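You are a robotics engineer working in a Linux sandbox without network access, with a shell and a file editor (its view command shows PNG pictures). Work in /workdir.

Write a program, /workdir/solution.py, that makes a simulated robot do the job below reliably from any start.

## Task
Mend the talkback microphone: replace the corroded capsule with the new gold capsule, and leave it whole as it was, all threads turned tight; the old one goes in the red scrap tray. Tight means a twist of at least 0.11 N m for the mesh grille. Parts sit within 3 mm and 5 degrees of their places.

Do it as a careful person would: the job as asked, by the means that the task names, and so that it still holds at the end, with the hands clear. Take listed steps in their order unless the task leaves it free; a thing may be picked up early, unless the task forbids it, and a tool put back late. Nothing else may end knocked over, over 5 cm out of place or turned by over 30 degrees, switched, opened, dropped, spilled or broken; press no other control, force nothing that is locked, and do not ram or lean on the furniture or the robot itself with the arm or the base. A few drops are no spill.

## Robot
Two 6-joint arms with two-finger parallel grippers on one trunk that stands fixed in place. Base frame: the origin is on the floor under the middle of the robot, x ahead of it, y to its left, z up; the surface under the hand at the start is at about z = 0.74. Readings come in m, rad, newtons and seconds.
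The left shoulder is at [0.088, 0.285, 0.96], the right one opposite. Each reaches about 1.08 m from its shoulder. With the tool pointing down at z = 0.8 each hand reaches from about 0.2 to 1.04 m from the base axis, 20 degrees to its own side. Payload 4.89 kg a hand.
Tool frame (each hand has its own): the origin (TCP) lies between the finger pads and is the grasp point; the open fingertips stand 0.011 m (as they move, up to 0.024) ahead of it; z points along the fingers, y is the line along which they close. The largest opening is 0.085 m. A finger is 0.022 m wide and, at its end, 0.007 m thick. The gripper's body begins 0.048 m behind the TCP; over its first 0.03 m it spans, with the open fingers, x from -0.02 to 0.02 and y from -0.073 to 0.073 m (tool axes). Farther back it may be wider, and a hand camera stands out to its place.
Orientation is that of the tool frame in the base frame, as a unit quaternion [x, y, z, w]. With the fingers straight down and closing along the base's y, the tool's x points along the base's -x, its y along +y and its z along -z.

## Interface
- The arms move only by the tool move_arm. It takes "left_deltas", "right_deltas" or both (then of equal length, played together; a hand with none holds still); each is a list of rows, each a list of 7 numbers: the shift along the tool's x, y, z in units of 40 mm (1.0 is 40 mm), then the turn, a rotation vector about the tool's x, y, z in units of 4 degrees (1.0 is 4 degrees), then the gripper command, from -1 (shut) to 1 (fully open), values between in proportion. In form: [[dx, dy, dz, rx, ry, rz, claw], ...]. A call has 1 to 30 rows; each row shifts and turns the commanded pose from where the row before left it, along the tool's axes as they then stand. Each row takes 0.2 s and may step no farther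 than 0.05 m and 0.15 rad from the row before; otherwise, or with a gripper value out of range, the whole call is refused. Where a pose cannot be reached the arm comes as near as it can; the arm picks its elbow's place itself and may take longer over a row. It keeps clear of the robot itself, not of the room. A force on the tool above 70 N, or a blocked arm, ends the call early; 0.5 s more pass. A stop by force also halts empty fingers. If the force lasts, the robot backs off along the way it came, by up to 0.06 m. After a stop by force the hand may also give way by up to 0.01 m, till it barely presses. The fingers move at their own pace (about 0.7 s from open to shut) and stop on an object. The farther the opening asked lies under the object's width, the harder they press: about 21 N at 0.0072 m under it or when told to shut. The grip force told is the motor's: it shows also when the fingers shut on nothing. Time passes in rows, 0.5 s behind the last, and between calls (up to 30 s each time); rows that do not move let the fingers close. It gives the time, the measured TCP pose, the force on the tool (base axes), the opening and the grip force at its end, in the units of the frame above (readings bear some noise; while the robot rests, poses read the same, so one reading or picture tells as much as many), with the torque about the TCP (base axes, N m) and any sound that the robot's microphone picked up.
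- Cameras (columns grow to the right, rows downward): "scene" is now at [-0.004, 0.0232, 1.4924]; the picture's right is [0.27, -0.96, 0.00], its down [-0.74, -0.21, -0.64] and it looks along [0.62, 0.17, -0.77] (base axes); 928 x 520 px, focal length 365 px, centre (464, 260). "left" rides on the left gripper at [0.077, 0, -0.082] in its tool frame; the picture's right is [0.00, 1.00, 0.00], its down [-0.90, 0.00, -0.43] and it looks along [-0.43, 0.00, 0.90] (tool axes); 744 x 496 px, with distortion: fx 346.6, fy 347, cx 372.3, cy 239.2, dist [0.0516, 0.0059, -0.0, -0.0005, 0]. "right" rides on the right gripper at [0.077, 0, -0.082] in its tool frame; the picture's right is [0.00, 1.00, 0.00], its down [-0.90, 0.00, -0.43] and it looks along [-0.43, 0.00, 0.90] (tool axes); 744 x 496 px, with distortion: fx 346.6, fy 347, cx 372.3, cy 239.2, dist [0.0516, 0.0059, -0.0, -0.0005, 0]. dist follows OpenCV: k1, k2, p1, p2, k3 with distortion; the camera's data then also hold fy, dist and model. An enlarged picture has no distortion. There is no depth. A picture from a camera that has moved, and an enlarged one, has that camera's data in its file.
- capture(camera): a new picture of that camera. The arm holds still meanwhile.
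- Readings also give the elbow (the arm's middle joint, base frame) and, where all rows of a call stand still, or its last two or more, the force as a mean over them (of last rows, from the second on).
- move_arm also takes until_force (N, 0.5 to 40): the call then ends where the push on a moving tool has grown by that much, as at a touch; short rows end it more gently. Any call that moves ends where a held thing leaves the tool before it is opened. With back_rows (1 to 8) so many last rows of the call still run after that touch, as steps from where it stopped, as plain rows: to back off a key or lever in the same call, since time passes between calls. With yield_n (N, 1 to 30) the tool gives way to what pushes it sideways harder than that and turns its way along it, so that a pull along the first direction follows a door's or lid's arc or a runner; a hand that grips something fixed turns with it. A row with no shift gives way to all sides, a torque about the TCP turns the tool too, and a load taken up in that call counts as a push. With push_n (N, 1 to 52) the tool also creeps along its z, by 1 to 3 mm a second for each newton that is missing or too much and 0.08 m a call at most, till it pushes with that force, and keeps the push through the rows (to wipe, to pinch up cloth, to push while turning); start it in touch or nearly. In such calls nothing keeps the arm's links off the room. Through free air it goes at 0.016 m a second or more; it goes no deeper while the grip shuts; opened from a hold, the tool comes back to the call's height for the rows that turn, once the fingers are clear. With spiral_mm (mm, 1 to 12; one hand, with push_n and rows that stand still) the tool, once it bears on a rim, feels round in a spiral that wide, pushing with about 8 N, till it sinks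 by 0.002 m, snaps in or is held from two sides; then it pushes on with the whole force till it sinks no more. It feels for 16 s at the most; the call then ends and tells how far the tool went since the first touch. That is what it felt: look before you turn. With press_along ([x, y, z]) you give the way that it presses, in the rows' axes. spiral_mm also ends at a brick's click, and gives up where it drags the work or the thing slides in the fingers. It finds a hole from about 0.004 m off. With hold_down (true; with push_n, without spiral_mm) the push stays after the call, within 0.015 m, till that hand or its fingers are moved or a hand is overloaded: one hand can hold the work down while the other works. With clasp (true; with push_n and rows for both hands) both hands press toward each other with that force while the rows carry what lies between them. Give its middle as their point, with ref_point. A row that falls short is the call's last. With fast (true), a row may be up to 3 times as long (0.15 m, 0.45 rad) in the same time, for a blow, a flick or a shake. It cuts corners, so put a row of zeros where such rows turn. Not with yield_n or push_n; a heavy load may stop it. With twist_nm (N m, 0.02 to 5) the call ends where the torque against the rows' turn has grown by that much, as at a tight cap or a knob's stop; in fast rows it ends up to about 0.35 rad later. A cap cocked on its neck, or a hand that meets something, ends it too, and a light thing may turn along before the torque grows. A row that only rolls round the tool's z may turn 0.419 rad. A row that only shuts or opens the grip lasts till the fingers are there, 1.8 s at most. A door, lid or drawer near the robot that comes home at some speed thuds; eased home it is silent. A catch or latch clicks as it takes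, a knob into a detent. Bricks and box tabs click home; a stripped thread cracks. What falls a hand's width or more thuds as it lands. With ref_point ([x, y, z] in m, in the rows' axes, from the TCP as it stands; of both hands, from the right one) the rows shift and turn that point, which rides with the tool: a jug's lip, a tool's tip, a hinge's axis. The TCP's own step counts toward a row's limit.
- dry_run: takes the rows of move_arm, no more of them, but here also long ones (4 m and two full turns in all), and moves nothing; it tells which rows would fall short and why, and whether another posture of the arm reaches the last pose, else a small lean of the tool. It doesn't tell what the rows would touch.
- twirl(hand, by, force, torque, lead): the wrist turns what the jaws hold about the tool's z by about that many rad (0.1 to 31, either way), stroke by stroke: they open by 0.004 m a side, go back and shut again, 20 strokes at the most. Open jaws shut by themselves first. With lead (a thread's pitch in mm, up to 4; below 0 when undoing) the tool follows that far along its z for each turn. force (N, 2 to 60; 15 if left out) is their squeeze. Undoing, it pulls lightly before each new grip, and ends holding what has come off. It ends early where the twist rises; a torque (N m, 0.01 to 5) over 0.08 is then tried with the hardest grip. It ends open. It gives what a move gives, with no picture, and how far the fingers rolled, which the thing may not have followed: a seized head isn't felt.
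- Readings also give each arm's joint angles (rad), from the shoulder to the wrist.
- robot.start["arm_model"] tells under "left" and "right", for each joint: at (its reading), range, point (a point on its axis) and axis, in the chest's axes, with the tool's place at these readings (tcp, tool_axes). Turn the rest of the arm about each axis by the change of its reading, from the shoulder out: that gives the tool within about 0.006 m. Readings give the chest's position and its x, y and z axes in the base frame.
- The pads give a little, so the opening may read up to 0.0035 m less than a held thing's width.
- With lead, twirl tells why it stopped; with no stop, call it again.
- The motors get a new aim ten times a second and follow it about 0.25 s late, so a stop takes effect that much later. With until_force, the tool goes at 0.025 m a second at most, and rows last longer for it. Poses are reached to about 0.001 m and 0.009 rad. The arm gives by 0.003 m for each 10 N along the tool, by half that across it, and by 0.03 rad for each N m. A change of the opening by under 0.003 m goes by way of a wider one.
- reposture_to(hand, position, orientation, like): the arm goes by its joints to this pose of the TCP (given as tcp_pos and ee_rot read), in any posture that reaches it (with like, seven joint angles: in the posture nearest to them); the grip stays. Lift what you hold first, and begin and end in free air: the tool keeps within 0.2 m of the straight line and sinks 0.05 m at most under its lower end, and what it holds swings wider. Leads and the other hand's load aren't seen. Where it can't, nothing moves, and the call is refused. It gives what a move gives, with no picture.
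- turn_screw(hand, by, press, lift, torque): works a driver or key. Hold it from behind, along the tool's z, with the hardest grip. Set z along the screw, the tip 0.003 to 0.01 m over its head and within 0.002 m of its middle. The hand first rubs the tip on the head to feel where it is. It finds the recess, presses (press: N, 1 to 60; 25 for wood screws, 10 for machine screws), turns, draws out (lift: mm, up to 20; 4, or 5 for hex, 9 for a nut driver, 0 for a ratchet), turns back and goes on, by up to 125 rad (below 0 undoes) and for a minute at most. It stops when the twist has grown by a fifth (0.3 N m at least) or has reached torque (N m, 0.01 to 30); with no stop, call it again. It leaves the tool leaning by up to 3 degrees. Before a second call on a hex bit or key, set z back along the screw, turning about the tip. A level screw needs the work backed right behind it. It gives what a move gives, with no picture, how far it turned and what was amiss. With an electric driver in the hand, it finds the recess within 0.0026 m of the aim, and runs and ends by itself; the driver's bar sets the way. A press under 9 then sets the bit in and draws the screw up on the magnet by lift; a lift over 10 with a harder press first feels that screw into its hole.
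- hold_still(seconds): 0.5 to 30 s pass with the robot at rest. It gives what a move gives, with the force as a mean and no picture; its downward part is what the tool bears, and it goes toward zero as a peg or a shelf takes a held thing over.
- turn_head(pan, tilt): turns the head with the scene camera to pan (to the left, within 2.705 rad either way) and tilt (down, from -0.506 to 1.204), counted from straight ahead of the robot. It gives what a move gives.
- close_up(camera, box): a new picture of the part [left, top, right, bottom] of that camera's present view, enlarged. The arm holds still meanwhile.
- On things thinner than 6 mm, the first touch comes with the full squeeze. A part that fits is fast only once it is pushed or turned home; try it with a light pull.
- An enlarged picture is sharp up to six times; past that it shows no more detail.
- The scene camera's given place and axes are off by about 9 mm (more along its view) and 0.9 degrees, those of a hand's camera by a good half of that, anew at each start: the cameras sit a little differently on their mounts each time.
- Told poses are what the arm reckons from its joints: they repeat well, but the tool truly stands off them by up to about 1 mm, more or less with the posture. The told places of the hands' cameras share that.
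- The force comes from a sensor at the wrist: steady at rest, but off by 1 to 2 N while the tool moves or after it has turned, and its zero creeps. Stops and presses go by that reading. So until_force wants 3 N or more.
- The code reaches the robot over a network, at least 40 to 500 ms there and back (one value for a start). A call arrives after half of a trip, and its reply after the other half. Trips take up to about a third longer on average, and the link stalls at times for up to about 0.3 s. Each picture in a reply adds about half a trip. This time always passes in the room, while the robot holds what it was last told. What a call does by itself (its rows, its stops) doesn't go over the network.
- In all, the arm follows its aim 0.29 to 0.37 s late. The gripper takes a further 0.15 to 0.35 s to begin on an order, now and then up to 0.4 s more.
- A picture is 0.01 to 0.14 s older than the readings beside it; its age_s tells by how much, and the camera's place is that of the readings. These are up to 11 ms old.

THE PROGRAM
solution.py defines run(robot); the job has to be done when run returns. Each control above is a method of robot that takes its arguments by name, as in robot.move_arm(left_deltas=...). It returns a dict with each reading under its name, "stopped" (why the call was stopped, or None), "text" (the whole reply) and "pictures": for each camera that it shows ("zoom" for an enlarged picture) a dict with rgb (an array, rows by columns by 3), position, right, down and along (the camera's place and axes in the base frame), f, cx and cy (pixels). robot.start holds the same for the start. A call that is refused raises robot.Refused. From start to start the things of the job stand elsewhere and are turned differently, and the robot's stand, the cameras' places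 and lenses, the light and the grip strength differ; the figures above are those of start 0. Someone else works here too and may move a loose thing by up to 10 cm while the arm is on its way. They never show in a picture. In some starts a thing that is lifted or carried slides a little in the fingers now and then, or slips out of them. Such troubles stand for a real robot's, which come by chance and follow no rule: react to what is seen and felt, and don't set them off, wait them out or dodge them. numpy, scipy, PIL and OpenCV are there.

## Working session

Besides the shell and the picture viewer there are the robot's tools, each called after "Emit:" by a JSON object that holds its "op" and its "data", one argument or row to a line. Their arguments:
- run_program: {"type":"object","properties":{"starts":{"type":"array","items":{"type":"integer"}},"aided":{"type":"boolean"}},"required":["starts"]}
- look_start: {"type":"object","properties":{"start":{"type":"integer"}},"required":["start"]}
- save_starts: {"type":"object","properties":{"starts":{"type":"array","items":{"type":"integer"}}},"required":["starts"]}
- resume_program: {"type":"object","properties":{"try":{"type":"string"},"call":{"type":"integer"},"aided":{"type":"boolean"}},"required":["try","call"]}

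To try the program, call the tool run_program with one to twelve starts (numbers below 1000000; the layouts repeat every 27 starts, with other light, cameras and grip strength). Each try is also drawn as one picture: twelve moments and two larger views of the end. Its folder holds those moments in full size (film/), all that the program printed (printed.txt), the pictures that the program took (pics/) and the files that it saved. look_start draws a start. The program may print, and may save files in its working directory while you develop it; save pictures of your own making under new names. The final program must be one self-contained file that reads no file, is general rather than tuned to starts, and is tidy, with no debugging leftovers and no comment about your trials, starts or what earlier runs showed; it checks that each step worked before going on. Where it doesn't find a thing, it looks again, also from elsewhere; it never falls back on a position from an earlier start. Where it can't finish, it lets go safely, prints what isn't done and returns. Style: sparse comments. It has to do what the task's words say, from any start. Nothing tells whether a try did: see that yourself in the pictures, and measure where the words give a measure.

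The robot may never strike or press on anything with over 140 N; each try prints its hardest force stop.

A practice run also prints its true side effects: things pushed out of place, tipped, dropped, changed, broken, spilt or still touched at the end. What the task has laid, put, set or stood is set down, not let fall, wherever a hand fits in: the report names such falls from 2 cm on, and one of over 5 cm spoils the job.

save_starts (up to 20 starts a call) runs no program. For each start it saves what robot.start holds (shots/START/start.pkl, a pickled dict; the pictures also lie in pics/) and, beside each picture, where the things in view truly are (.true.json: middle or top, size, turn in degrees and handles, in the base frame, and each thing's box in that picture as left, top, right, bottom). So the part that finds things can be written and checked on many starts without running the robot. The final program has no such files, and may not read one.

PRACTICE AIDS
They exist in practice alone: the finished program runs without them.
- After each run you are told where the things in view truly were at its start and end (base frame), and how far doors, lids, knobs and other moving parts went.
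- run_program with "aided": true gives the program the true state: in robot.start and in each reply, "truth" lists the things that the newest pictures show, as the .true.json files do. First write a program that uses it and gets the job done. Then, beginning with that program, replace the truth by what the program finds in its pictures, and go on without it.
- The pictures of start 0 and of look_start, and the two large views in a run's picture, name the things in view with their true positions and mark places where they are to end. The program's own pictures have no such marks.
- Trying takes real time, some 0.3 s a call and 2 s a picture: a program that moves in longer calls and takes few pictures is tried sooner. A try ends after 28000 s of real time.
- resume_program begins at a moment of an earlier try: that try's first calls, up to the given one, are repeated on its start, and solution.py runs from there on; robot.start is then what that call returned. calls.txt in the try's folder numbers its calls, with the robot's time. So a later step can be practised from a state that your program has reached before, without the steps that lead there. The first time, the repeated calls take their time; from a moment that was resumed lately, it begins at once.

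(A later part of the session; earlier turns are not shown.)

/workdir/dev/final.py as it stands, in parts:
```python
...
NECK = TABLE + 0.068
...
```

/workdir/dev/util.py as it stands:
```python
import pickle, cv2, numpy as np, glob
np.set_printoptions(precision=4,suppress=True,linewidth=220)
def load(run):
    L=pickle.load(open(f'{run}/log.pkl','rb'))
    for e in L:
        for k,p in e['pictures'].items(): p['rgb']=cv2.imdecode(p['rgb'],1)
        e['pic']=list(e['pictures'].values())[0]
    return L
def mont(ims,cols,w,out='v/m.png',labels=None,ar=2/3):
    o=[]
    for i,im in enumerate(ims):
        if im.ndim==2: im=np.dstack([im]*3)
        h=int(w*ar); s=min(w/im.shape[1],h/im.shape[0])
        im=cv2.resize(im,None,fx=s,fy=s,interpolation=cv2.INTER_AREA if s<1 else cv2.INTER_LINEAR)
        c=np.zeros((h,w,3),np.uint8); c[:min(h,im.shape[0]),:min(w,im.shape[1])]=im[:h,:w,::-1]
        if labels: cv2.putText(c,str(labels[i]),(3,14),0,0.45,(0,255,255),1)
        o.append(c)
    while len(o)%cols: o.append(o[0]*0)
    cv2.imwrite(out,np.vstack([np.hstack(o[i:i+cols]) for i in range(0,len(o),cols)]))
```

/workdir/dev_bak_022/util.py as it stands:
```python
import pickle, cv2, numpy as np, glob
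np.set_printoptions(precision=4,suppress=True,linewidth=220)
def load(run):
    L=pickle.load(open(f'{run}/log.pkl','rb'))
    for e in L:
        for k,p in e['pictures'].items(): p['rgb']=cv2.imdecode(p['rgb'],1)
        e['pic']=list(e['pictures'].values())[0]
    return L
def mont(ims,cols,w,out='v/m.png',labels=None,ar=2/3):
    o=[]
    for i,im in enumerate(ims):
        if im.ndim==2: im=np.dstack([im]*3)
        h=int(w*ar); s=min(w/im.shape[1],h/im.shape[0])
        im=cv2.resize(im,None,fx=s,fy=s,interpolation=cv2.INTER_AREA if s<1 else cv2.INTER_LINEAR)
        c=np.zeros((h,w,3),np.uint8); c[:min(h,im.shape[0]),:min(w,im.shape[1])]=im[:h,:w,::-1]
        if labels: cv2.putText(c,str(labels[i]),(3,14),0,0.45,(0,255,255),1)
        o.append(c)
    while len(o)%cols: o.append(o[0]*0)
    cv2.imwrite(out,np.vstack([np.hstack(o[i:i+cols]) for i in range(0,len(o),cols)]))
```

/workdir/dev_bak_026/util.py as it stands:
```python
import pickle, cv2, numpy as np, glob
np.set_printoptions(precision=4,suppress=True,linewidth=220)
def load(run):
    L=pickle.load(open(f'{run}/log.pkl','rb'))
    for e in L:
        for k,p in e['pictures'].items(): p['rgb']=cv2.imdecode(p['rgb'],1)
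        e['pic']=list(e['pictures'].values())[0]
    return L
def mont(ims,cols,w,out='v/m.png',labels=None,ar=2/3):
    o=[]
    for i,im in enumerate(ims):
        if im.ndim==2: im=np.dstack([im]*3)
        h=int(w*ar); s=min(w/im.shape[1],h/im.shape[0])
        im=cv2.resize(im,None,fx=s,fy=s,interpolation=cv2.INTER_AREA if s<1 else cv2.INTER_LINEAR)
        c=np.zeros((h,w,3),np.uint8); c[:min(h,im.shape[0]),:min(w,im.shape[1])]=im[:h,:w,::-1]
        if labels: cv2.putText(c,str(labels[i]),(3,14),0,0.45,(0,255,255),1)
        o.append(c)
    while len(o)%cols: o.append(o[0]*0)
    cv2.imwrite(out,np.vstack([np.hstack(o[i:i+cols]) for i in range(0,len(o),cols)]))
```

```bash
cd /workdir && sed -n 480,930p solution.py
```

```text
    def __init__(self, link, side):
        self.link, self.side = link, side
        start = link.robot.start
        self.told = self.first_pose = self.pose()
        self.first_view = View(start["pictures"][side], link.wood[side])
        self.opening, self.mount = WIDEST, np.zeros(6)
        model, chest = start["arm_model"][side], np.array(start["chest position"])
        joints, tcp = model["point"] + chest, model["tcp"] + chest
        across, along = np.array(model["axis"][1]), np.array(model["tool_axes"][2])
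        self.base = joints[0]
        self.length = sum(np.linalg.norm(np.cross(joints[b] - joints[a], across))
                          for a, b in ((1, 3), (3, 4)))
        self.hand = (tcp - joints[5]) @ along
        wrist = tcp - self.hand * along
        self.crank = np.linalg.norm(wrist - joints[5])
        self.offset = (wrist - self.base) @ across

    def read(self, name):
        return np.array(self.link.readings[f"{self.side}_{name}"])

    def pose(self):
        return Pose(self.read("tcp_pos"), Rotation.from_quat(self.read("ee_rot")).as_matrix())

    def wrist(self, pos, along):
        """The first wrist joint's place, the second one's axis, and the normal of the arm's plane."""
        middle = pos - self.hand * along
        x, y, _ = middle - self.base
        swing = np.arctan2(y, x) - np.arcsin(np.clip(self.offset / np.hypot(x, y), -1, 1))
        across = heading(swing + np.pi / 2)
        axis = unit(np.cross(along, across))
        return middle - self.crank * axis, axis, across

    def reaches(self, pose):
        joint, _, across = self.wrist(pose.pos, pose.axes[:, 2])
        return 0.15 < np.linalg.norm(np.cross(joint - self.base, across)) < self.length - 0.012

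    def posed(self, pos, along=-UP, roll=0.0):
        """A pose by the way the fingers point and the last joint's turn from its middle."""
        x = turn(along * roll) @ -self.wrist(pos, along)[1]
        return Pose(pos, np.column_stack([x, np.cross(along, x), along]))

    def roll(self, pose):
        x, y, _ = pose.axes[:, 0] @ self.posed(pose.pos, pose.axes[:, 2]).axes
        return np.arctan2(y, x)

    def balls(self, pose, opening):
        """Centres and radii of balls that fill the hand, its camera and the wrist."""
        half = opening / 2
        finger = np.array([(0, half + 0.003, 0.012, 0.009), (0, half + 0.01, -0.008, 0.013),
                           (0, half + 0.02, -0.03, 0.018), (0, 0.05, -0.06, 0.025)])
        body = [(0, 0, -0.09, 0.04), (0, 0, -0.14, 0.045), (0, 0, -0.19, 0.05),
                (0, 0, -0.25, 0.06), (0.08, 0, -0.095, 0.03)]
        local = np.vstack([finger, finger * [1, -1, 1, 1], body])
        joint, _, across = self.wrist(pose.pos, pose.axes[:, 2])
        centres = np.vstack([pose.carry(local[:, :3]), joint, joint - self.offset * across])
        return centres, np.append(local[:, 3], [0.065, 0.065])

    def fingers(self):
        half = 500 * self.read("finger_gap")
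        tip = 26 - 13 * (max(half, 0) / 42.5) ** 2.5
        pad = box((-13, 13), (half - 1, half + 11), (-20, tip))
        links = np.vstack([box((-15, 15), (half + 2, half + 22), [tip - 22]),
                           box((-23, 23), (min(half, 20), 85), [-60])])
        return [self.pose().carry(part * [1, side, 1]) for part in (pad, links) for side in (-1, 1)]

    def look(self, point=None, radius=None, load=()):
        """A picture of the hand's camera: whole, or enlarged round a point."""
        frame = None
        if point is not None:
            view = self.first_view
            view.remount(self.mount)
            point = (self.first_pose @ self.pose().inverse()).carry(point)
            half = np.minimum(radius * view.scale(point) * np.array([1.5, 1]), view.size / 2)
            middle = np.clip(view.project(point), half, view.size - half)
            frame = [*(middle - half), *(middle + half)]
        return self.link.view(self.side, frame, mount=self.mount, hidden=[*self.fingers(), *load])

    def way(self, start, end, speed):
        """The poses, one a row, of a straight move that starts and ends softly."""
        first, last = self.roll(start), self.roll(end)
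        swing = abs(last - first) + 1.5 * angle_between(start.axes[:, 2], end.axes[:, 2])
        length = np.linalg.norm(end.pos - start.pos)
        count = int(1.5 * max(length / (0.2 * speed), (swing + 2 * length) / 0.14)) + 1
        shares = np.linspace(0, 1, count + 1)
        return [self.posed(start.pos + t * (end.pos - start.pos),
                           unit(start.axes[:, 2] + t * (end.axes[:, 2] - start.axes[:, 2])),
                           first + t * (last - first)) for t in shares ** 2 * (3 - 2 * shares)]

    def send(self, steps, **how):
        """Plays rows with the present grip. Tells whether they ran without a stop."""
        claw = 2 * np.clip(self.opening / WIDEST, 0, 1) - 1
        rows = [[float(v) for v in (*step, claw)] for step in steps]
        return not self.link.call("move_arm", **{f"{self.side}_deltas": rows}, **how)["stopped"]

    def follow(self, poses, **how):
        for i in range(0, len(poses), 30):
            batch = poses[i:i + 30]
            steps = [a.inverse() @ b for a, b in zip([self.told] + batch, batch)]
            rows = [(*step.pos / 0.04, *Rotation.from_matrix(step.axes).as_rotvec(True) / 4)
                    for step in steps]
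            through = self.send(rows, **how)
            self.told = batch[-1]
            if not through:
                break
        arrived = through and np.linalg.norm(self.pose().pos - self.told.pos) < 0.01
        if not arrived or "yield_n" in how:
            self.told = self.pose()
        return arrived

    def move(self, pose, speed=0.2, **how):
        return self.follow(self.way(self.told, pose, speed)[1:], **how)

    def spin(self, angle, step=0.38):
        angles = np.linspace(0, angle, int(abs(angle) / step) + 2)[1:]
        self.follow([Pose(self.told.pos, self.told.axes @ turn(a * UP)) for a in angles])

    def align(self, pose):
        """Takes out the small error with which the arm reaches a pose."""
        for _ in range(3):
            if apart(self.pose().pos, pose.pos) > 0.0007:
                self.move(pose @ self.pose().inverse() @ self.told)

    def grip(self, opening, **how):
        self.opening = opening
        self.follow([self.told], **how)

    def push_down(self, force, rows, **how):
        down = [float(v) for v in -self.told.axes[2]]
        self.send([np.zeros(6)] * rows, push_n=force, press_along=down, **how)
        self.told = self.pose()

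    def twirl(self, **how):
        stopped = self.link.call("twirl", hand=self.side, **how)["stopped"]
        self.told, self.opening = self.pose(), float(self.read("finger_gap"))
        return stopped


class Bench:
    """The table: the things of the job, and a map of what else stands on it."""

    CELL = 0.005

    def __init__(self):
        self.mic, self.tray, self.grille, self.liner = microphone(), tray(), grille(), liner()
        self.old, self.new = capsule("corroded capsule", "green"), capsule("gold capsule", "gold")
        self.parts = self.grille, self.liner, self.old, self.new
        ticks = np.arange(0.2, 1.3, self.CELL), np.arange(-0.8, 0.8, self.CELL), [TABLE]
        self.grid = np.stack(np.meshgrid(*ticks), -1)[:, :, 0]
        self.free = np.zeros(self.grid.shape[:2], bool)
        self.paper = np.zeros(self.grid.shape[:2], np.float32)
        self.clutter, self.blocked_spots = self.grid[0], []

    def placed(self, but=None):
        return [thing for thing in (self.mic, self.tray, *self.parts) if thing.pose and thing is not but]

    def lost(self):
        return [thing for thing in self.parts if thing.near is not None and not thing.pose]

    def in_tray(self, thing):
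        inside = np.all(np.abs(self.tray.pose.inverse().carry(thing.near)[:2]) < (0.03, 0.04))
        return inside and thing.span()[0] < TABLE + 0.01

    def meets_tray(self, centres, radii):
        tray = self.tray
        return tray.pose and np.any(cdist(tray.pose.carry(tray.points), centres) < radii + 0.001)

    def note(self, view, radius):
        """Enters where a picture shows bare wood, and guesses the height of the rest."""
        pixels = view.project(self.grid)
        seen = view.shows(pixels, 2) & (sample(view.covered(view.hidden, 6), pixels) == 0)
        seen &= np.linalg.norm((self.grid - view.place)[..., :2], axis=2) < radius
        known = sample(view.covered([thing.pose.carry(thing.points) for thing in self.placed()]), pixels)
        free = (sample(view.masks["wood"], pixels) > 0.5) | (cv2.dilate(known, disc(3)) > 0)
        self.free[seen], self.paper[seen] = free[seen], sample(view.masks["paper"], pixels)[seen]
        depth = ndimage.distance_transform_edt(~self.bare()) * self.CELL
        leaflet = cv2.blur(self.paper, (31, 31)) > 0.2
        height = np.clip(1.2 * ndimage.maximum_filter(depth, 25) - 0.015, 0.018, 0.06)
        height = np.maximum(height, leaflet * np.minimum(1.4 * depth, 0.27))
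        self.clutter = (self.grid + height[..., None] * UP)[(depth > 0) & (depth < 0.25)][::2]

    def bare(self):
        labels, _ = ndimage.label(opened(closed(self.free, 1), 3))
        sizes = np.bincount(labels.ravel(), labels.ravel() > 0)
        return (sizes > 0.35 * sizes.max())[labels]

    def on_table(self, spot, radius):
        beyond = np.linalg.norm((self.grid - spot)[..., :2], axis=2) - radius
        return np.mean(self.bare()[(beyond > 0) & (beyond < 0.05)].tolist() or [0]) > 0.4

    def obstacles(self, but=None):
        bodies = [thing.pose.carry(thing.points) for thing in self.placed(but)]
        return cKDTree(np.vstack([self.clutter, *bodies]))

    def free_spot(self, thing, arms):
        """A roomy place near the microphone that these arms reach easily."""
        spots = self.grid[::2, ::2][self.bare()[::2, ::2]]
        room = cKDTree(self.obstacles(thing).data[:, :2]).query(spots[:, :2])[0]
        cost = np.linalg.norm(spots - self.mic.near, axis=1)
        cost += 10 * np.maximum(0.07 - room, 0) + 3 * np.maximum(0.1 - room, 0)
        for blocked in self.blocked_spots:
            cost += np.linalg.norm(spots - blocked, axis=1) < 0.1
        for arm in arms:
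            distance = np.linalg.norm((spots - arm.base)[:, :2], axis=1)
            cost += 3 * np.maximum(np.abs(distance - 0.62) - 0.17, 0)
        return spots[cost.argmin()]


class Plan(NamedTuple):
    cost: float
    arm: Arm = None
    grasp: Pose = None
    spot: np.ndarray = None
    axes: np.ndarray = None


class Handler:
    """Finds, picks up, carries and sets down things, one arm at a time."""

    def __init__(self, robot):
        self.link, self.bench = Link(robot), Bench()
        self.arms = [Arm(self.link, side) for side in ("left", "right")]
        self.held = self.hold = None
        self.blocked_grasps = []

    def clearance(self, pose, obstacles):
        centres, radii = self.arm.balls(pose, max(self.arm.opening, self.arm.read("finger_gap")))
        if self.held:
            load = (pose @ self.hold).carry(self.held.points[::10])
            centres, radii = np.vstack([centres, load]), np.append(radii, [0.008] * len(load))
        return np.min(obstacles.query(centres, distance_upper_bound=0.1)[0] - radii)

    def go(self, pose, **how):
        arrived = self.arm.move(pose, **how)
        self.check_grip()
        if not arrived:
            raise Trouble("the hand was stopped on its way")

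    def travel(self, goal):
        """Goes up, across and down to a pose, no higher than is needed to clear everything."""
        arm, obstacles = self.arm, self.bench.obstacles()
        for level in min(arm.told.pos[2], goal.pos[2]) + np.arange(0, 0.3, 0.015):
            ends = [pose.raised(max(level - pose.pos[2], 0)) for pose in (arm.told, goal)]
            if not all(arm.reaches(pose) for pose in ends):
                break
            if all(self.clearance(pose, obstacles) > 0.012 for pose in arm.way(*ends, 0.06)):
                for pose in (*ends, goal):
                    if not np.allclose(np.vstack(pose), np.vstack(arm.told), atol=2e-4):
                        self.go(pose, speed=0.15 if self.held else 0.2)
                return
        raise Trouble("the hand has no clear way")

    def rest(self):
        self.travel(self.arm.posed(self.arm.base + [0.45, 0, 0.2]))

    def use(self, arm):
        if arm is not self.arm:
            self.rest()
            self.arm = arm
        if not arm.mount.any():
            self.find(self.bench.mic, self.calibrate)

    def look(self, point=None, radius=None):
        load = [(self.arm.pose() @ self.hold).carry(1.2 * self.held.points)] if self.held else []
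        return self.arm.look(point, radius, load)

    def stance(self, arm, point, distance, roll):
        """A pose from which the hand looks at a point, leaning no more than its reach needs."""
        obstacles = self.bench.obstacles()
        outward = -arm.posed(point).axes[:, 0]
        for lean in np.radians([0, 10, 20, 30, 40]):
            along = outward * np.sin(lean) - UP * np.cos(lean)
            for extra in (0, 0.03, 0.06, 0.1):
                pose = arm.posed(point - (distance + extra) * along, along, roll)
                if arm.reaches(pose.raised(0.04)) and self.clearance(pose, obstacles) > 0.015:
                    return pose
        return None

    def view_of(self, point, distance, roll, radius=None):
        pose = self.stance(self.arm, point, distance, roll)
        if not pose:
            raise Trouble("the hand cannot get over the place")
        if not self.held:
            self.arm.opening = WIDEST
        self.travel(pose)
        return self.look(point, radius) if radius else self.look()

    def overviews(self):
        """Pictures of the head's camera, as it stood at first and then turned aside."""
        self.rest()
        pan, tilt = self.link.robot.start["head pan, tilt"]
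        for aside in (0, 0.5, -0.5):
            if abs(self.link.readings["head pan, tilt"][0] - pan - aside) > 0.1:
                self.link.call("turn_head", pan=pan + aside, tilt=tilt)
            whole = self.link.view("scene")
            yield whole, self.link.view("scene", [*whole.size * 0.27, *whole.size * 0.73])

    def spot(self, view, thing, around, radius):
        spots = sightings(view, thing, around, radius, self.bench.placed(thing))
        return [spot for spot in spots if self.bench.on_table(spot, thing.radius)]

    def candidates(self, thing):
        """Where a thing may be: where it was, around there, and anywhere on the table."""
        last = at_height(self.bench.mic.near if thing.near is None else thing.near, TABLE)
        yield last
        for roll in (1.5, -1.5):
            if self.stance(self.arm, last, 0.2, roll):
                view = self.view_of(last, 0.2, roll)
                self.bench.note(view, 0.3)
                yield from self.spot(view, thing, last, 0.3)
        for _, view in self.overviews():
            self.bench.note(view, 1.5)
            yield from self.spot(view, thing, last, 0.5)

    def find(self, thing, measure):
        thing.pose = None
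        for spot in self.candidates(thing):
            if measure(thing, spot):
                return
        raise Trouble(f"the {thing.name} is not to be found")

    def calibrate(self, mic, spot):
        """Works out how the hand's camera sits, from pictures all round the microphone."""
        arm, top = self.arm, self.bench.grille
        if not self.measure_stand(mic, spot, slack=0.01):
            return False
        guess = mic.near
        views = [self.view_of(at_height(guess, TABLE + 0.04), distance, roll, 0.085)
                 for distance, roll in ((0.12, 1.6), (0.19, 0), (0.12, -1.6))]

        def sights(numbers, stack):
            for view in views:
                view.remount(numbers[3:])
            return [(view, thing, thing.resting(guess + numbers[:3], thing.seat))
                    for view in views for thing in stack]

        spread = np.array([0.02, 0.02, 0] + [0.005] * 3 + [0.006] * 3)
        numbers, support = fit(lambda change: sights(change, [mic]), spread, 0.02)
        if top.near is None:
            more, support = fit(lambda change: sights(numbers + change, [mic, top]), spread, 0.004)
            numbers = numbers + more
        mic.pose = None
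        if support > 0.75:
            arm.mount, mic.pose = numbers[3:], mic.resting(guess + numbers[:3])
        return bool(mic.pose)

    def measure_stand(self, thing, spot, slack=0.0):
        """Looks for the microphone or the tray at a spot."""
        point = at_height(spot, TABLE + 0.03)
        if not self.stance(self.arm, point, 0.14, 0):
            return False
        view = self.view_of(point, 0.14, 0, 0.09)
        for seen in sightings(view, thing, spot, 0.05):
            starts = [thing.resting(seen, TABLE, turn(i * np.pi / 4 * UP)) for i in range(4)]
            pose, support = likeliest(refine([view], thing, start, (0.01, 0.01, slack), (0, 0, 0.4), 0.02)
                                      for start in starts)
            if support > 0.5:
                thing.pose = thing.resting(pose.pos, TABLE, pose.axes)
                self.bench.note(view, 0.3)
                return True
        return False

    def measure_part(self, thing, spot):
        """Looks for a loose part at a spot, from two sides."""
        point = at_height(spot, TABLE + thing.level)
        arms = [arm for arm in self.arms if self.stance(arm, point, 0.11, 0)]
        if not arms:
            return False
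        self.use(self.arm if self.arm in arms else arms[0])
        views, spots = [], []
        for roll in (1.0, -0.4):
            views.append(self.view_of(point, 0.11, roll, thing.radius + 0.04))
            seen = sightings(views[-1], thing, point, 0.05, self.bench.placed())
            if not seen:
                return False
            point = seen[0]
            spots.append(point)
        pose, support = locate(views, thing, crossing(views, spots))
        if support < 0.5:
            return False
        thing.pose = Pose(pose.pos, np.eye(3)) if pose.tilt() < 0.06 else pose
        for view in views:
            self.bench.note(view, 0.3)
        return True

    def cost(self, arm, pose, opening, obstacles):
        high = pose.raised(max(TABLE + 0.18 - pose.pos[2], 0.05))
        if not (arm.reaches(pose) and arm.reaches(high)) or abs(arm.roll(pose)) > 2.9:
            return np.inf
        centres, radii = arm.balls(pose, opening)
        room = obstacles.query(centres, distance_upper_bound=0.1)[0] - radii
        bulky = radii > 0.02
        cramped = 300 * np.sum(np.maximum(0.05 - room[bulky], 0) ** 2)
        room = np.append(room, (centres[:, 2] - radii - TABLE)[bulky])
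        cramped += 1e4 * np.sum(np.maximum(0.01 - room, 0) ** 2)
        lean = np.pi - pose.tilt()
        return lean + lean ** 2 + 0.03 * abs(arm.roll(pose)) + cramped

    def landing(self, arm, thing, hold, axes, spot, obstacles):
        """The best turn about the vertical for bringing a held thing to a spot, with its cost.

        What stays on its side is laid with its top to the arm, so that it can be stood up next.
        """
        options = []
        for yaw in np.radians(range(0, 360, 15)):
            rest = thing.resting(spot, spot[2], turn(yaw * UP) @ axes @ hold.axes)
            pose = rest @ hold.inverse()
            cost = self.cost(arm, pose, thing.width(hold) + FINGER_ROOM, obstacles)
            if 1 < rest.tilt() < 2:
                cost += angle_between(rest.axes[:, 2], unit(at_height(arm.base - spot, 0)))
            options.append((cost, pose.axes))
        return min(options, key=lambda option: option[0])

    def plan(self, arm, thing, spot, most_lean=30, right_up=False):
        """The best grasp for taking a thing to a spot."""
        obstacles, options = self.bench.obstacles(thing), []
        for grasp, swing in grasps(thing, arm.posed(thing.pose.pos).axes[:, 1], most_lean, right_up):
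            hold = grasp.inverse() @ thing.pose
            width = thing.width(hold)
            cost = self.cost(arm, grasp, width + FINGER_ROOM, obstacles)
            cost += 2 * self.arms.index(arm) + abs(hold.axes[1, 2])
            cost += 6 * right_up * angle_between(swing @ thing.pose.axes[:, 2], UP)
            cost += 15 * sum(alike(grasp, other) for other in self.blocked_grasps)
            if not any(self.bench.meets_tray(*arm.balls(grasp, width + room)) for room in (0, FINGER_ROOM)):
                options.append((cost, grasp, swing, hold))
        best = Plan(np.inf)
        for cost, grasp, swing, hold in sorted(options, key=lambda option: option[0]):
            if cost < best.cost:
                more, axes = self.landing(arm, thing, hold, swing @ grasp.axes, spot, obstacles)
                if cost + more < best.cost:
                    best = Plan(cost + more, arm, grasp, spot, axes)
        return best

    def straddle(self, thing, plan):
        """Brings the open fingers round a thing, after a last look at it."""
        if not plan.arm:
            raise Trouble(f"the {thing.name} is out of reach")
        self.use(plan.arm)
        self.arm.opening = thing.width(plan.grasp.inverse() @ thing.pose) + FINGER_ROOM
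        lift = thing.span()[1] + 0.045 - plan.grasp.pos[2]
        self.travel(plan.grasp.raised(lift))
        view = self.look(thing.pose.pos, thing.radius + 0.03)
        seen, support = refine([view], thing, thing.pose, (0.003, 0.003, 0), reach=0.004)
        if support < 0.3:
            raise Trouble(f"the {thing.name} is no longer where it was")
        grasp = plan.grasp
        if support > 0.7:
            grasp, thing.pose = seen @ thing.pose.inverse() @ grasp, seen
        if not self.arm.move(grasp, speed=0.04, until_force=7):
            self.blocked_grasps.append(grasp)
```

```bash
cd /workdir && sed -n 930,1381p solution.py
```

```text
            self.blocked_grasps.append(grasp)
            raise Trouble(f"the fingers do not get round the {thing.name}")
        self.arm.align(grasp)

    def close_on(self, thing):
        self.arm.grip(0, yield_n=1)
        hold = self.arm.pose().inverse() @ thing.pose
        axis = hold.axes[:, 2]
        # The pads centre the thing between them and lay its axis in their plane.
        self.hold = Pose(hold.pos * [1, 0, 1], turn(np.cross(axis, axis * [1, 0, 1])) @ hold.axes)
        self.held, thing.pose = thing, None
        self.check_grip()

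    def pick(self, thing, plan):
        self.straddle(thing, plan)
        self.close_on(thing)
        self.lift()

    def lift(self):
        """Raises what is held: off the table, or until it is clear of the microphone."""
        start, rise = self.arm.told, 0.012
        if apart(self.carried().pos, self.bench.mic.near) < 0.03:
            rise += max(self.held.entry - self.foot(), 0)
        before = self.arm.read("contact_force")[2]
        self.go(start.raised(rise), speed=0.03)
        if min(before, 0) - self.arm.read("contact_force")[2] > 9:
            self.go(start, speed=0.02)
            self.release()
            raise Trouble("the microphone came along")

    def carried(self):
        return self.arm.pose() @ self.hold

    def foot(self):
        return self.held.span(self.carried())[0]

    def check_grip(self):
        if self.held and abs(self.arm.read("finger_gap") - self.held.width(self.hold)) > 0.004:
            thing, self.held = self.held, None
            thing.near = self.carried().pos
            raise Trouble(f"the {thing.name} is not in the fingers")

    def check_hold(self):
        """Looks at what is held, which may have slid or tipped between the pads."""
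        thing, pose = self.held, self.carried()
        views = [self.arm.look(pose.pos, thing.radius + 0.028)]
        starts = [pose.raised(-slide) for slide in (0, 0.007, 0.014, 0.021, -0.007)]
        slid = likeliest(refine(views, thing, start, (0, 0, 0.005), reach=0.004) for start in starts)
        tipped = likeliest(refine(views, thing, start, (0.002, 0.002, 0.008), (0.03, 0.03, 0), 0.006)
                           for start in starts)
        pose, support = tipped if tipped[1] > slid[1] + 0.3 else slid
        if support > 0.35 and pose.tilt() < 0.6:
            self.hold = self.arm.pose().inverse() @ pose

    def over(self, spot, height, axes):
        """The hand's pose that has the held thing over a spot with its foot at a height."""
        axes = axes @ self.hold.axes
        if axes[2, 2] > 0.9:
            axes = turn(np.cross(axes[:, 2], UP)) @ axes
        return self.held.resting(spot, height, axes) @ self.hold.inverse()

    def bring_over(self, stand, height, axes):
        """Carries what is held over the microphone or the tray, and follows if that was moved."""
        for _ in range(4):
            aim = stand.pose
            self.travel(self.over(aim.pos, height, axes))
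            view = self.look(at_height(aim.pos, TABLE + 0.015), 0.075)
            pose, support = refine([view], stand, aim, (0.005, 0.005, 0), (0, 0, 0.05))
            if support < 0.4:
                self.find(stand, self.measure_stand)
                continue
            stand.pose = pose
            if apart(pose.pos, aim.pos) < 0.004:
                return
        raise Trouble(f"the {stand.name} does not stay in place")

    def set_down(self, spot, floor, axes):
        for beyond in (0.006, 0.012, 0.018):
            self.check_hold()
            touches = not self.arm.move(self.over(spot, floor - beyond, axes), speed=0.018, until_force=4)
            self.check_grip()
            if touches and self.foot() < floor + 0.003:
                break
        if not touches or self.foot() > floor + 0.01:
            self.go(self.arm.told.raised(0.08))
            self.bench.note(self.look(), 0.3)
            self.bench.blocked_spots.append(spot)
            raise Trouble(f"the {self.held.name} cannot be set down there")
        self.release()

    def let_go(self):
        thing, self.held = self.held, None
        thing.pose = self.carried()
        self.arm.grip(thing.width(self.hold) + 0.8 * FINGER_ROOM)
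        return thing

    def release(self):
        self.withdraw(self.let_go().span()[1])

    def withdraw(self, top):
        self.go(self.arm.told.raised(max(top + 0.04 - self.arm.told.pos[2], 0.005)), speed=0.08)

    def put_on_table(self, spot, axes):
        self.travel(self.over(spot, np.clip(self.foot(), TABLE + 0.022, TABLE + 0.065), axes))
        self.set_down(spot, TABLE, axes)

    def put_aside(self):
        spot = self.bench.free_spot(self.held, [self.arm, self.arms[0]])
        _, axes = self.landing(self.arm, self.held, self.hold, self.arm.told.axes, spot,
                               self.bench.obstacles())
        self.put_on_table(spot, axes)

    def park(self, thing):
        """Moves a thing to a free spot, turning it towards upright on the way."""
        lean = 60 if thing.pose.tilt() > 0 else 30
        plan = cheapest(self.plan(arm, thing, self.bench.free_spot(thing, [arm, self.arms[0]]), lean, True)
                        for arm in self.arms)
        self.pick(thing, plan)
        self.put_on_table(plan.spot, plan.axes)

    def fetch(self, thing, arms, most_lean):
        """Takes a loose part up for the microphone. Gives the hand's axes for fitting it."""
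        for _ in range(4):
            self.find(thing, self.measure_part)
            if thing.pose.tilt() == 0:
                spot = at_height(self.bench.mic.near, TABLE + 0.12)
                plan = cheapest(self.plan(arm, thing, spot, most_lean) for arm in arms)
                if plan.arm:
                    self.pick(thing, plan)
                    return plan.axes
            self.park(thing)
        raise Trouble(f"the {thing.name} could not be stood up")

    def free_hand(self):
        """Leaves the hand empty and in free air."""
        if self.held:
            self.arm.grip(0)
            self.check_grip()
            self.lift()
            self.put_aside()
        else:
            if self.arm.opening == 0:
                self.arm.grip(float(self.arm.read("finger_gap")) + 0.012)
            self.withdraw(TABLE + 0.12)


def cheapest(plans):
    return min(plans, key=lambda plan: plan.cost)


def alike(grasp, other):
    return apart(grasp.pos, other.pos) < 0.025 and abs(grasp.axes[:, 1] @ other.axes[:, 1]) > 0.8


def grasps(thing, across, most_lean, right_up):
    """Poses for gripping a round thing, each with the swing that it is then given.

    One grasp can turn it by about a quarter, so what is upside down is laid on its side first.
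    """
    axis, tilt = thing.pose.axes[:, 2], thing.pose.tilt()
    righting = right_up * (tilt if tilt < 2 else tilt - np.pi / 2)
    pivots = [unit(np.cross(axis, UP))] if 0 < tilt < 3 else \
        [turn(yaw * UP) @ across for yaw in np.radians(range(0, 360 if righting else 180, 15))]
    waist = thing.pose.carry(thing.hold * UP - thing.half)
    ways = [(pivot, angle, waist) for pivot in pivots for angle in {righting, 0}]
    if abs(axis[2]) < 0.2:
        ways.append((unit(at_height(axis, 0)), 0, thing.pose.pos))
    points = thing.pose.carry(thing.points)
    for pivot, angle, pads in ways:
        swing = turn(pivot * angle)
        for up in (swing[2], UP):
            pads = pads + up * max(0.019 - pads @ up + np.min(points @ up), 0)
        for lean in np.radians(range(-most_lean, most_lean + 1, 10)):
            along = turn(pivot * lean) @ -UP
            if (swing @ along)[2] < -0.45:
                pos = pads - 0.012 * along + (tilt == 0) * 0.011 * abs(np.sin(lean)) * UP
                for closing in (pivot, -pivot):
                    yield Pose(pos, np.column_stack([np.cross(closing, along), closing, along])), swing

class Repair(Handler):
    """The job itself. Each step is chosen by what a fresh look shows on top of the microphone."""

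    PITCH = 0.001
    TURNS = 3
    STROKE = 5.4

    def __init__(self, robot):
        super().__init__(robot)
        self.scrapped = self.lined = self.tight = self.checked = False

    def snapped(self):
        """The capsule snaps as it seats, and pops if it is levered loose again."""
        return self.scrapped and self.link.heard.rfind("snap") > self.link.heard.rfind("pop")

    def left_to_do(self):
        steps = {"corroded capsule into the scrap tray": self.scrapped,
                 "gold capsule snapped in": self.snapped(),
                 "foam liner put back": self.lined,
                 "mesh grille screwed back on tight": self.tight,
                 "last check of the microphone and the tray": self.checked}
        return [step for step, done in steps.items() if not done]

    def survey(self):
        bench = self.bench
        for self.arm in self.arms:
            self.rest()
        wanted = bench.mic, bench.tray, bench.new
        for whole, view in self.overviews():
            bench.note(whole, 1.5)
            for thing in wanted:
                if not thing.pose:
                    for spot in self.spot(view, thing, np.array([0.65, 0, TABLE]), 0.55)[:1]:
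                        thing.pose = thing.resting(spot)
            bench.note(view, 1.5)
            if all(thing.pose for thing in wanted):
                break
        if not bench.mic.pose:
            raise Trouble("the microphone is not in sight")
        self.arms.sort(key=lambda arm: apart(arm.base, bench.mic.near))
        self.use(self.arms[0])
        for thing, measure in (bench.tray, self.measure_stand), (bench.new, self.measure_part):
            if not thing.pose:
                self.find(thing, measure)

    def top_part(self):
        """What is uppermost on the microphone, or None if its neck is bare."""
        bench, mic = self.bench, self.bench.mic
        self.use(self.arms[0])
        self.find(mic, self.measure_stand)
        parts = bench.new if self.scrapped else bench.old, bench.liner, bench.grille
        views = []
        for roll, enough in ((0, 0.5), (1.2, 0.5), (-1.2, 0.3)):
            views.append(self.view_of(at_height(mic.near, NECK + 0.022), 0.08, roll, 0.045))
            if neck_is_bare(views[-1], mic):
                return None
            play = 0.002 if roll else 0.0001
            trials = [(thing, *refine(views, thing, thing.resting(mic.near, foot),
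                                      (play, play, 0.004), (20 * play, 20 * play, 0), 0.005))
                      for thing in parts for foot in np.arange(thing.seat, thing.entry + 0.005, 0.009)]
            for thing in bench.lost() if roll else ():
                pose, support = locate(views, thing, mic.near, thing.entry)
                trials.append((thing, pose, support * (1 - abs(np.sin(2 * pose.tilt())))))
            thing, pose, support = likeliest(trials)
            if support > enough:
                thing.pose = Pose(pose.pos, np.eye(3)) if pose.tilt() < 0.1 else pose
                return thing
        raise Trouble("what is on the microphone cannot be made out")

    def straddle_grille(self):
        grille = self.bench.grille
        pos = at_height(grille.near, grille.span()[0] + grille.hold + 0.012)
        self.straddle(grille, Plan(0, self.arm, self.arm.posed(pos)))

    def comes_along(self):
        """Tries the grille with a light pull."""
        arm = self.arm
        self.close_on(self.bench.grille)
        start = arm.told
        arm.move(start.raised(0.01), speed=0.007, until_force=8, yield_n=1)
        if arm.told.pos[2] - start.pos[2] < 0.003:
            self.let_go()
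        return bool(self.held)

    def unscrew(self):
        """Undoes the grille stroke by stroke, and ends holding it."""
        arm, grille = self.arm, self.bench.grille
        turns = self.TURNS - (grille.span()[0] - grille.seat) / self.PITCH
        self.straddle_grille()
        for stroke in range(8):
            if stroke * self.STROKE > 2 * np.pi * round(turns) - 0.1 and self.comes_along():
                return
            arm.spin(self.STROKE / 2 - arm.roll(arm.told))
            self.close_on(grille)
            arm.spin(-self.STROKE, step=0.2)
            self.let_go()
        raise Trouble("the mesh grille does not come off its thread")

    def take_off_grille(self):
        grille = self.bench.grille
        self.tight = False
        if grille.span()[0] > grille.seat + 0.006:
            self.park(grille)
        else:
            self.unscrew()
            self.lift()
            self.put_aside()

    def scrap(self, loose):
        bench = self.bench
        self.find(bench.tray, self.measure_stand)
        if loose:
            self.find(bench.old, self.measure_part)
        floor = TABLE + 0.004
        plan = cheapest(self.plan(arm, bench.old, at_height(bench.tray.near, floor)) for arm in self.arms)
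        if bench.in_tray(bench.old) and plan.cost > 15:
            self.scrapped = True
        elif not plan.arm:
            self.park(bench.old)
        else:
            self.pick(bench.old, plan)
            self.bring_over(bench.tray, floor + 0.045, plan.axes)
            self.set_down(bench.tray.near, floor, plan.axes)
            self.scrapped = self.scrapped or self.seen_in_tray()

    def seen_in_tray(self):
        bench = self.bench
        self.find(bench.tray, self.measure_stand)
        bench.old.near = bench.tray.near
        self.find(bench.old, self.measure_part)
        return bench.in_tray(bench.old)

    def offer(self, thing, arms, most_lean):
        """Fetches a part and lines it up on the microphone, just short of touching."""
        mic = self.bench.mic
        axes = self.fetch(thing, arms, most_lean)
        self.bring_over(mic, thing.entry + 0.022, axes)
        self.check_hold()
        goal = self.over(mic.near, thing.entry + 0.003, axes)
        if self.arm.move(goal, speed=0.025, until_force=4):
            self.arm.align(goal)
        self.check_grip()

    def sunk(self, level):
        """Whether the held part's foot is down at a level."""
        self.check_grip()
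        if abs(self.foot() - level) > 0.002:
            self.check_hold()
        return self.foot() < level + 0.002

    def snap_in(self):
        self.arm.push_down(10, 5, spiral_mm=4)
        if not (self.sunk(self.held.seat) and self.snapped()):
            raise Trouble("the gold capsule did not snap in")
        self.release()

    def press_capsule(self):
        new = self.bench.new
        if new.pose.tilt() > 0 or apart(new.near, self.bench.mic.near) > 0.003:
            self.park(new)
            return
        self.straddle(new, self.plan(self.arm, new, at_height(new.near, TABLE + 0.12)))
        self.close_on(new)
        self.snap_in()

    def slide_on(self, level):
        """Lets the held part sink with a light push, giving way sideways."""
        for _ in range(5):
            before = self.arm.pose().pos[2]
            self.arm.push_down(4, 15, yield_n=1)
            self.check_grip()
            if self.foot() < level + 0.0007 or before - self.arm.pose().pos[2] < 0.001:
                break
        return self.sunk(level)

    def fit_liner(self):
        liner = self.bench.liner
        self.offer(liner, self.arms[:1], 0)
        if not self.slide_on(liner.seat):
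            raise Trouble("the foam liner did not slide over the capsule")
        self.release()

    def fit_grille(self):
        grille = self.bench.grille
        self.offer(grille, self.arms[:1], 0)
        thread = grille.seat + self.TURNS * self.PITCH
        if not self.slide_on(thread) and self.foot() < NECK + 0.003:
            self.arm.push_down(6, 5, spiral_mm=2.5)
        if not self.sunk(thread):
            raise Trouble("the mesh grille did not reach its thread")
        self.release()

    def tighten(self):
        arm, grille = self.arm, self.bench.grille
        self.straddle_grille()
        if not any(arm.twirl(by=22, force=25, lead=1000 * self.PITCH, torque=0.17) for _ in range(2)):
            raise Trouble("the thread of the mesh grille does not take")
        # The sensor's zero shifts as the wrist rolls, so the twist is measured in small steps.
        arm.grip(0)
        zero = arm.read("torque")[2]
        for _ in range(25):
            arm.spin(0.018)
            if arm.read("torque")[2] - zero > 0.25:
                break
        twist = arm.read("torque")[2]
        arm.grip(2 * grille.radius + FINGER_ROOM)
        self.tight = twist - arm.read("torque")[2] > 0.16
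        self.withdraw(grille.span()[1])
        if not self.tight:
            raise Trouble("the mesh grille does not get tight")

    def step(self):
        bench = self.bench
        if any(thing.near is None for thing in (bench.mic, bench.tray, bench.new)):
            self.survey()
        top = self.top_part()
        proud = top.span()[0] - top.seat if top else 0
        if top is not bench.grille:
            self.lined = top is bench.liner and self.snapped() and proud < 0.003
        if bench.lost():
            self.find(bench.lost()[0], self.measure_part)
        elif top in (bench.old, None) and not self.scrapped:
            self.scrap(loose=top is None)
        elif top is None:
            self.offer(bench.new, self.arms, 30)
            self.snap_in()
        elif top is bench.new and not self.snapped():
            self.press_capsule()
        elif top is bench.new:
            self.fit_liner()
        elif top is bench.liner and not self.lined:
            self.park(bench.liner)
        elif top is bench.liner:
            self.fit_grille()
        elif not self.snapped() or proud > (0.002 if self.tight else 0.006):
            self.take_off_grille()
        elif not self.tight:
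            self.tighten()
        elif self.seen_in_tray():
            self.checked = True
        else:
            self.scrap(loose=True)

    def recover(self):
        for _ in range(3):
            try:
                self.free_hand()
                return
            except Trouble as trouble:
                print(f"While freeing the hand: {trouble}.")
        if self.held:
            self.arm.move(self.arm.told.raised(TABLE - self.foot()), speed=0.025, until_force=4)
            self.release()


def run(robot):
    repair = Repair(robot)
    setbacks = Counter()
    try:
        for _ in range(70):
            if repair.checked or max(setbacks.values(), default=0) > 6:
                break
            try:
                repair.step()
            except Trouble as trouble:
                print(f"Setback: {trouble}.")
                setbacks[str(trouble)] += 1
                repair.recover()
        repair.rest()
    except Trouble as trouble:
        print(f"Stopped: {trouble}.")
    missing = repair.left_to_do()
    print("Not done: " + "; ".join(missing) + "." if missing else "The microphone is mended.")
```

```bash
cd /workdir && ls runs/039_start208 && ls runs/039_start208/pics | tail -30 && tail -45 runs/039_start208/calls.txt | cut -c1-260; cat dev/pics.py
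```

```text
calls.txt
film
film.png
pics
printed.txt
solution.py
195_zoom.json
195_zoom.png
197_zoom.json
197_zoom.png
199_zoom.json
199_zoom.png
202_zoom.json
202_zoom.png
210_zoom.json
210_zoom.png
211_zoom.json
211_zoom.png
218_zoom.json
218_zoom.png
224_zoom.json
224_zoom.png
225_zoom.json
225_zoom.png
227_zoom.json
227_zoom.png
242_zoom.json
242_zoom.png
243_zoom.json
243_zoom.png
245_zoom.json
245_zoom.png
247_zoom.json
247_zoom.png
249_zoom.json
249_zoom.png
169 335.8 s close_up
170 339.7 s move_arm
171 340.7 s move_arm
172 343.2 s move_arm
173 344.8 s move_arm
174 347.1 s move_arm
175 349.5 s move_arm
176 350.6 s move_arm
177 350.7 s close_up
178 351.0 s close_up
179 352.4 s move_arm
180 353.4 s move_arm
181 357.2 s move_arm
182 361.1 s move_arm
183 364.9 s move_arm
184 365.0 s close_up
185 368.2 s move_arm
186 369.6 s move_arm
187 371.3 s move_arm
188 373.0 s move_arm
189 373.1 s close_up
190 373.6 s close_up
191 375.6 s move_arm
192 375.8 s close_up
193 379.6 s move_arm
194 450.6 s twirl
195 474.4 s twirl
196 476.7 s move_arm
197 477.7 s move_arm
198 478.8 s move_arm
199 479.8 s move_arm
200 480.8 s move_arm
201 481.8 s move_arm
202 483.2 s move_arm
203 485.3 s move_arm
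204 487.0 s move_arm
205 487.2 s close_up
206 487.6 s close_up
207 490.2 s move_arm
208 490.4 s close_up
209 493.9 s move_arm
210 494.1 s close_up
211 498.3 s move_arm
212 498.4 s close_up
213 503.7 s move_arm
import sys,json; sys.path.insert(0,'dev')
from util import *
exec(open('dev/final.py').read())
def pic(run,n):
    f=glob.glob(f'runs/{run}/pics/{n:03d}_*.png')[0]; j=json.load(open(f[:-3]+'json'))
    j={k:np.array(v) if isinstance(v,list) else v for k,v in j.items()}; j['rgb']=cv2.imread(f)[...,::-1].copy(); return j
```

View /workdir/runs/039_start208/film.png

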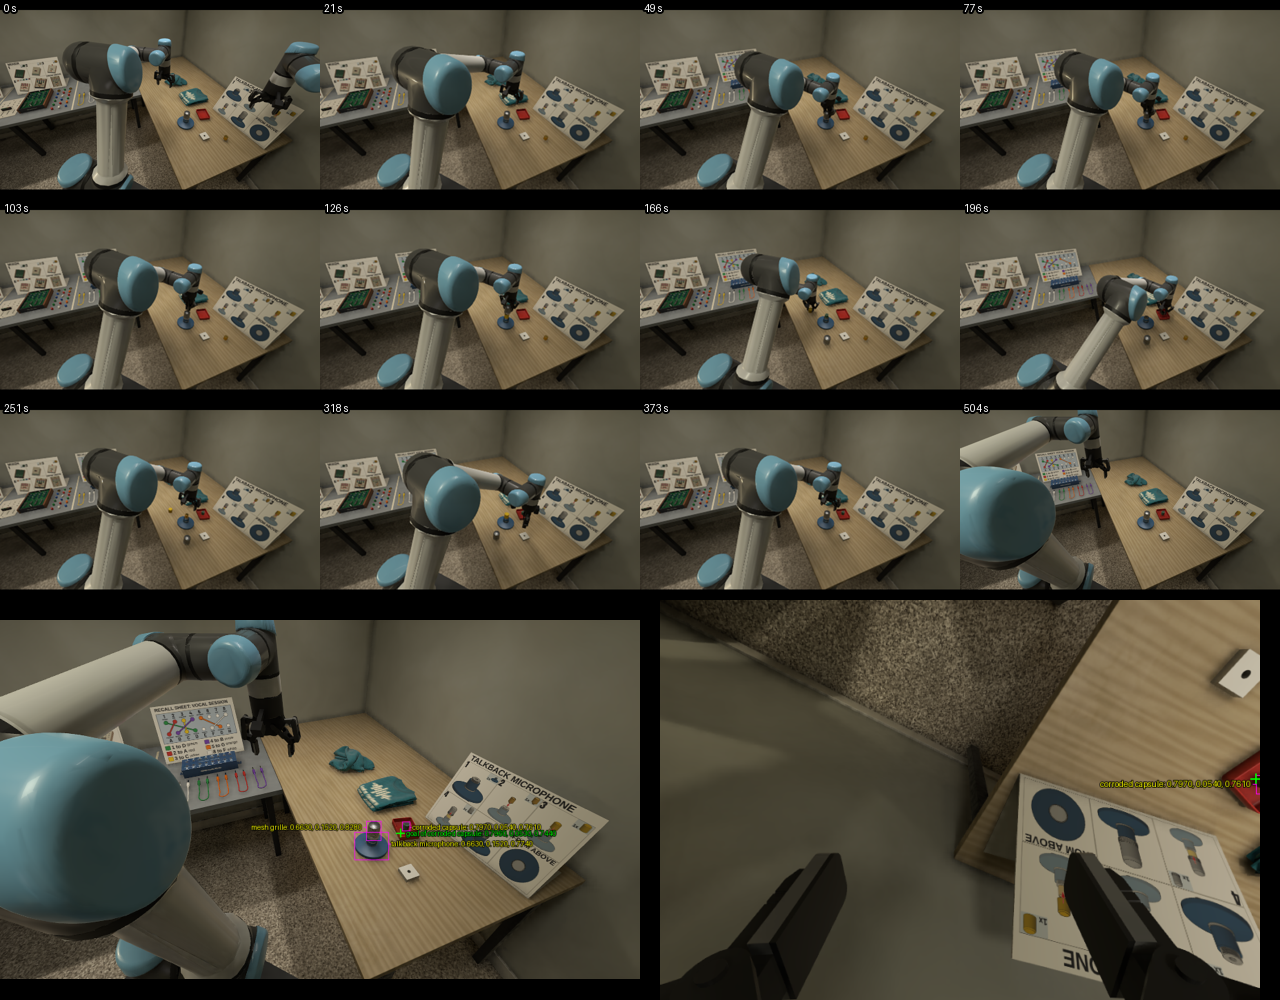

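```bash
cd /workdir && cat > dev/stages.py <<'EOF'
import sys,glob,json,cv2,numpy as np,os
runs=sorted(sum([glob.glob(a) for a in sys.argv[2:]],[]))
rows=[]
for r in runs:
    fs=sorted(glob.glob(r+'/pics/*_zoom.json'))
    js=[json.load(open(f)) for f in fs]
    # top_part views: come right after a measure_stand view, camera ~0.162 above NECK+0.022
    sel=[]
    for f,j in zip(fs,js):
        p=np.array(j['position']);a=np.array(j['along'])
        sel.append((f,p,j['f']))
    last=sel[-4]
    pick=[s for s in sel if np.linalg.norm(s[1]-last[1])<0.004 and abs(s[2]/last[2]-1)<0.04]
    pick=pick[-9:]+[sel[-1]]
    ims=[]
    for f,_,_ in pick:
        im=cv2.imread(f[:-4]+'png');h,w=im.shape[:2]
        im=cv2.resize(im[:,(w-h)//2:(w+h)//2],(170,170),interpolation=cv2.INTER_AREA)
        im=np.clip(im*(150/np.percentile(im,90)),0,255).astype(np.uint8)
        cv2.putText(im,r[-3:]+':'+os.path.basename(f)[:3],(2,12),0,0.4,(255,255,255),1)
        ims.append(im)
    ims+= [np.zeros((170,170,3),np.uint8)]*(10-len(ims))
    rows.append(np.hstack(ims))
cv2.imwrite(sys.argv[1],np.vstack(rows))
EOF
python3 dev/stages.py v/st1.png 'runs/039_start20[0-5]' && python3 dev/stages.py v/st2.png 'runs/039_start20[6-9]' 'runs/039_start21?'
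```

```text
(no output)
```

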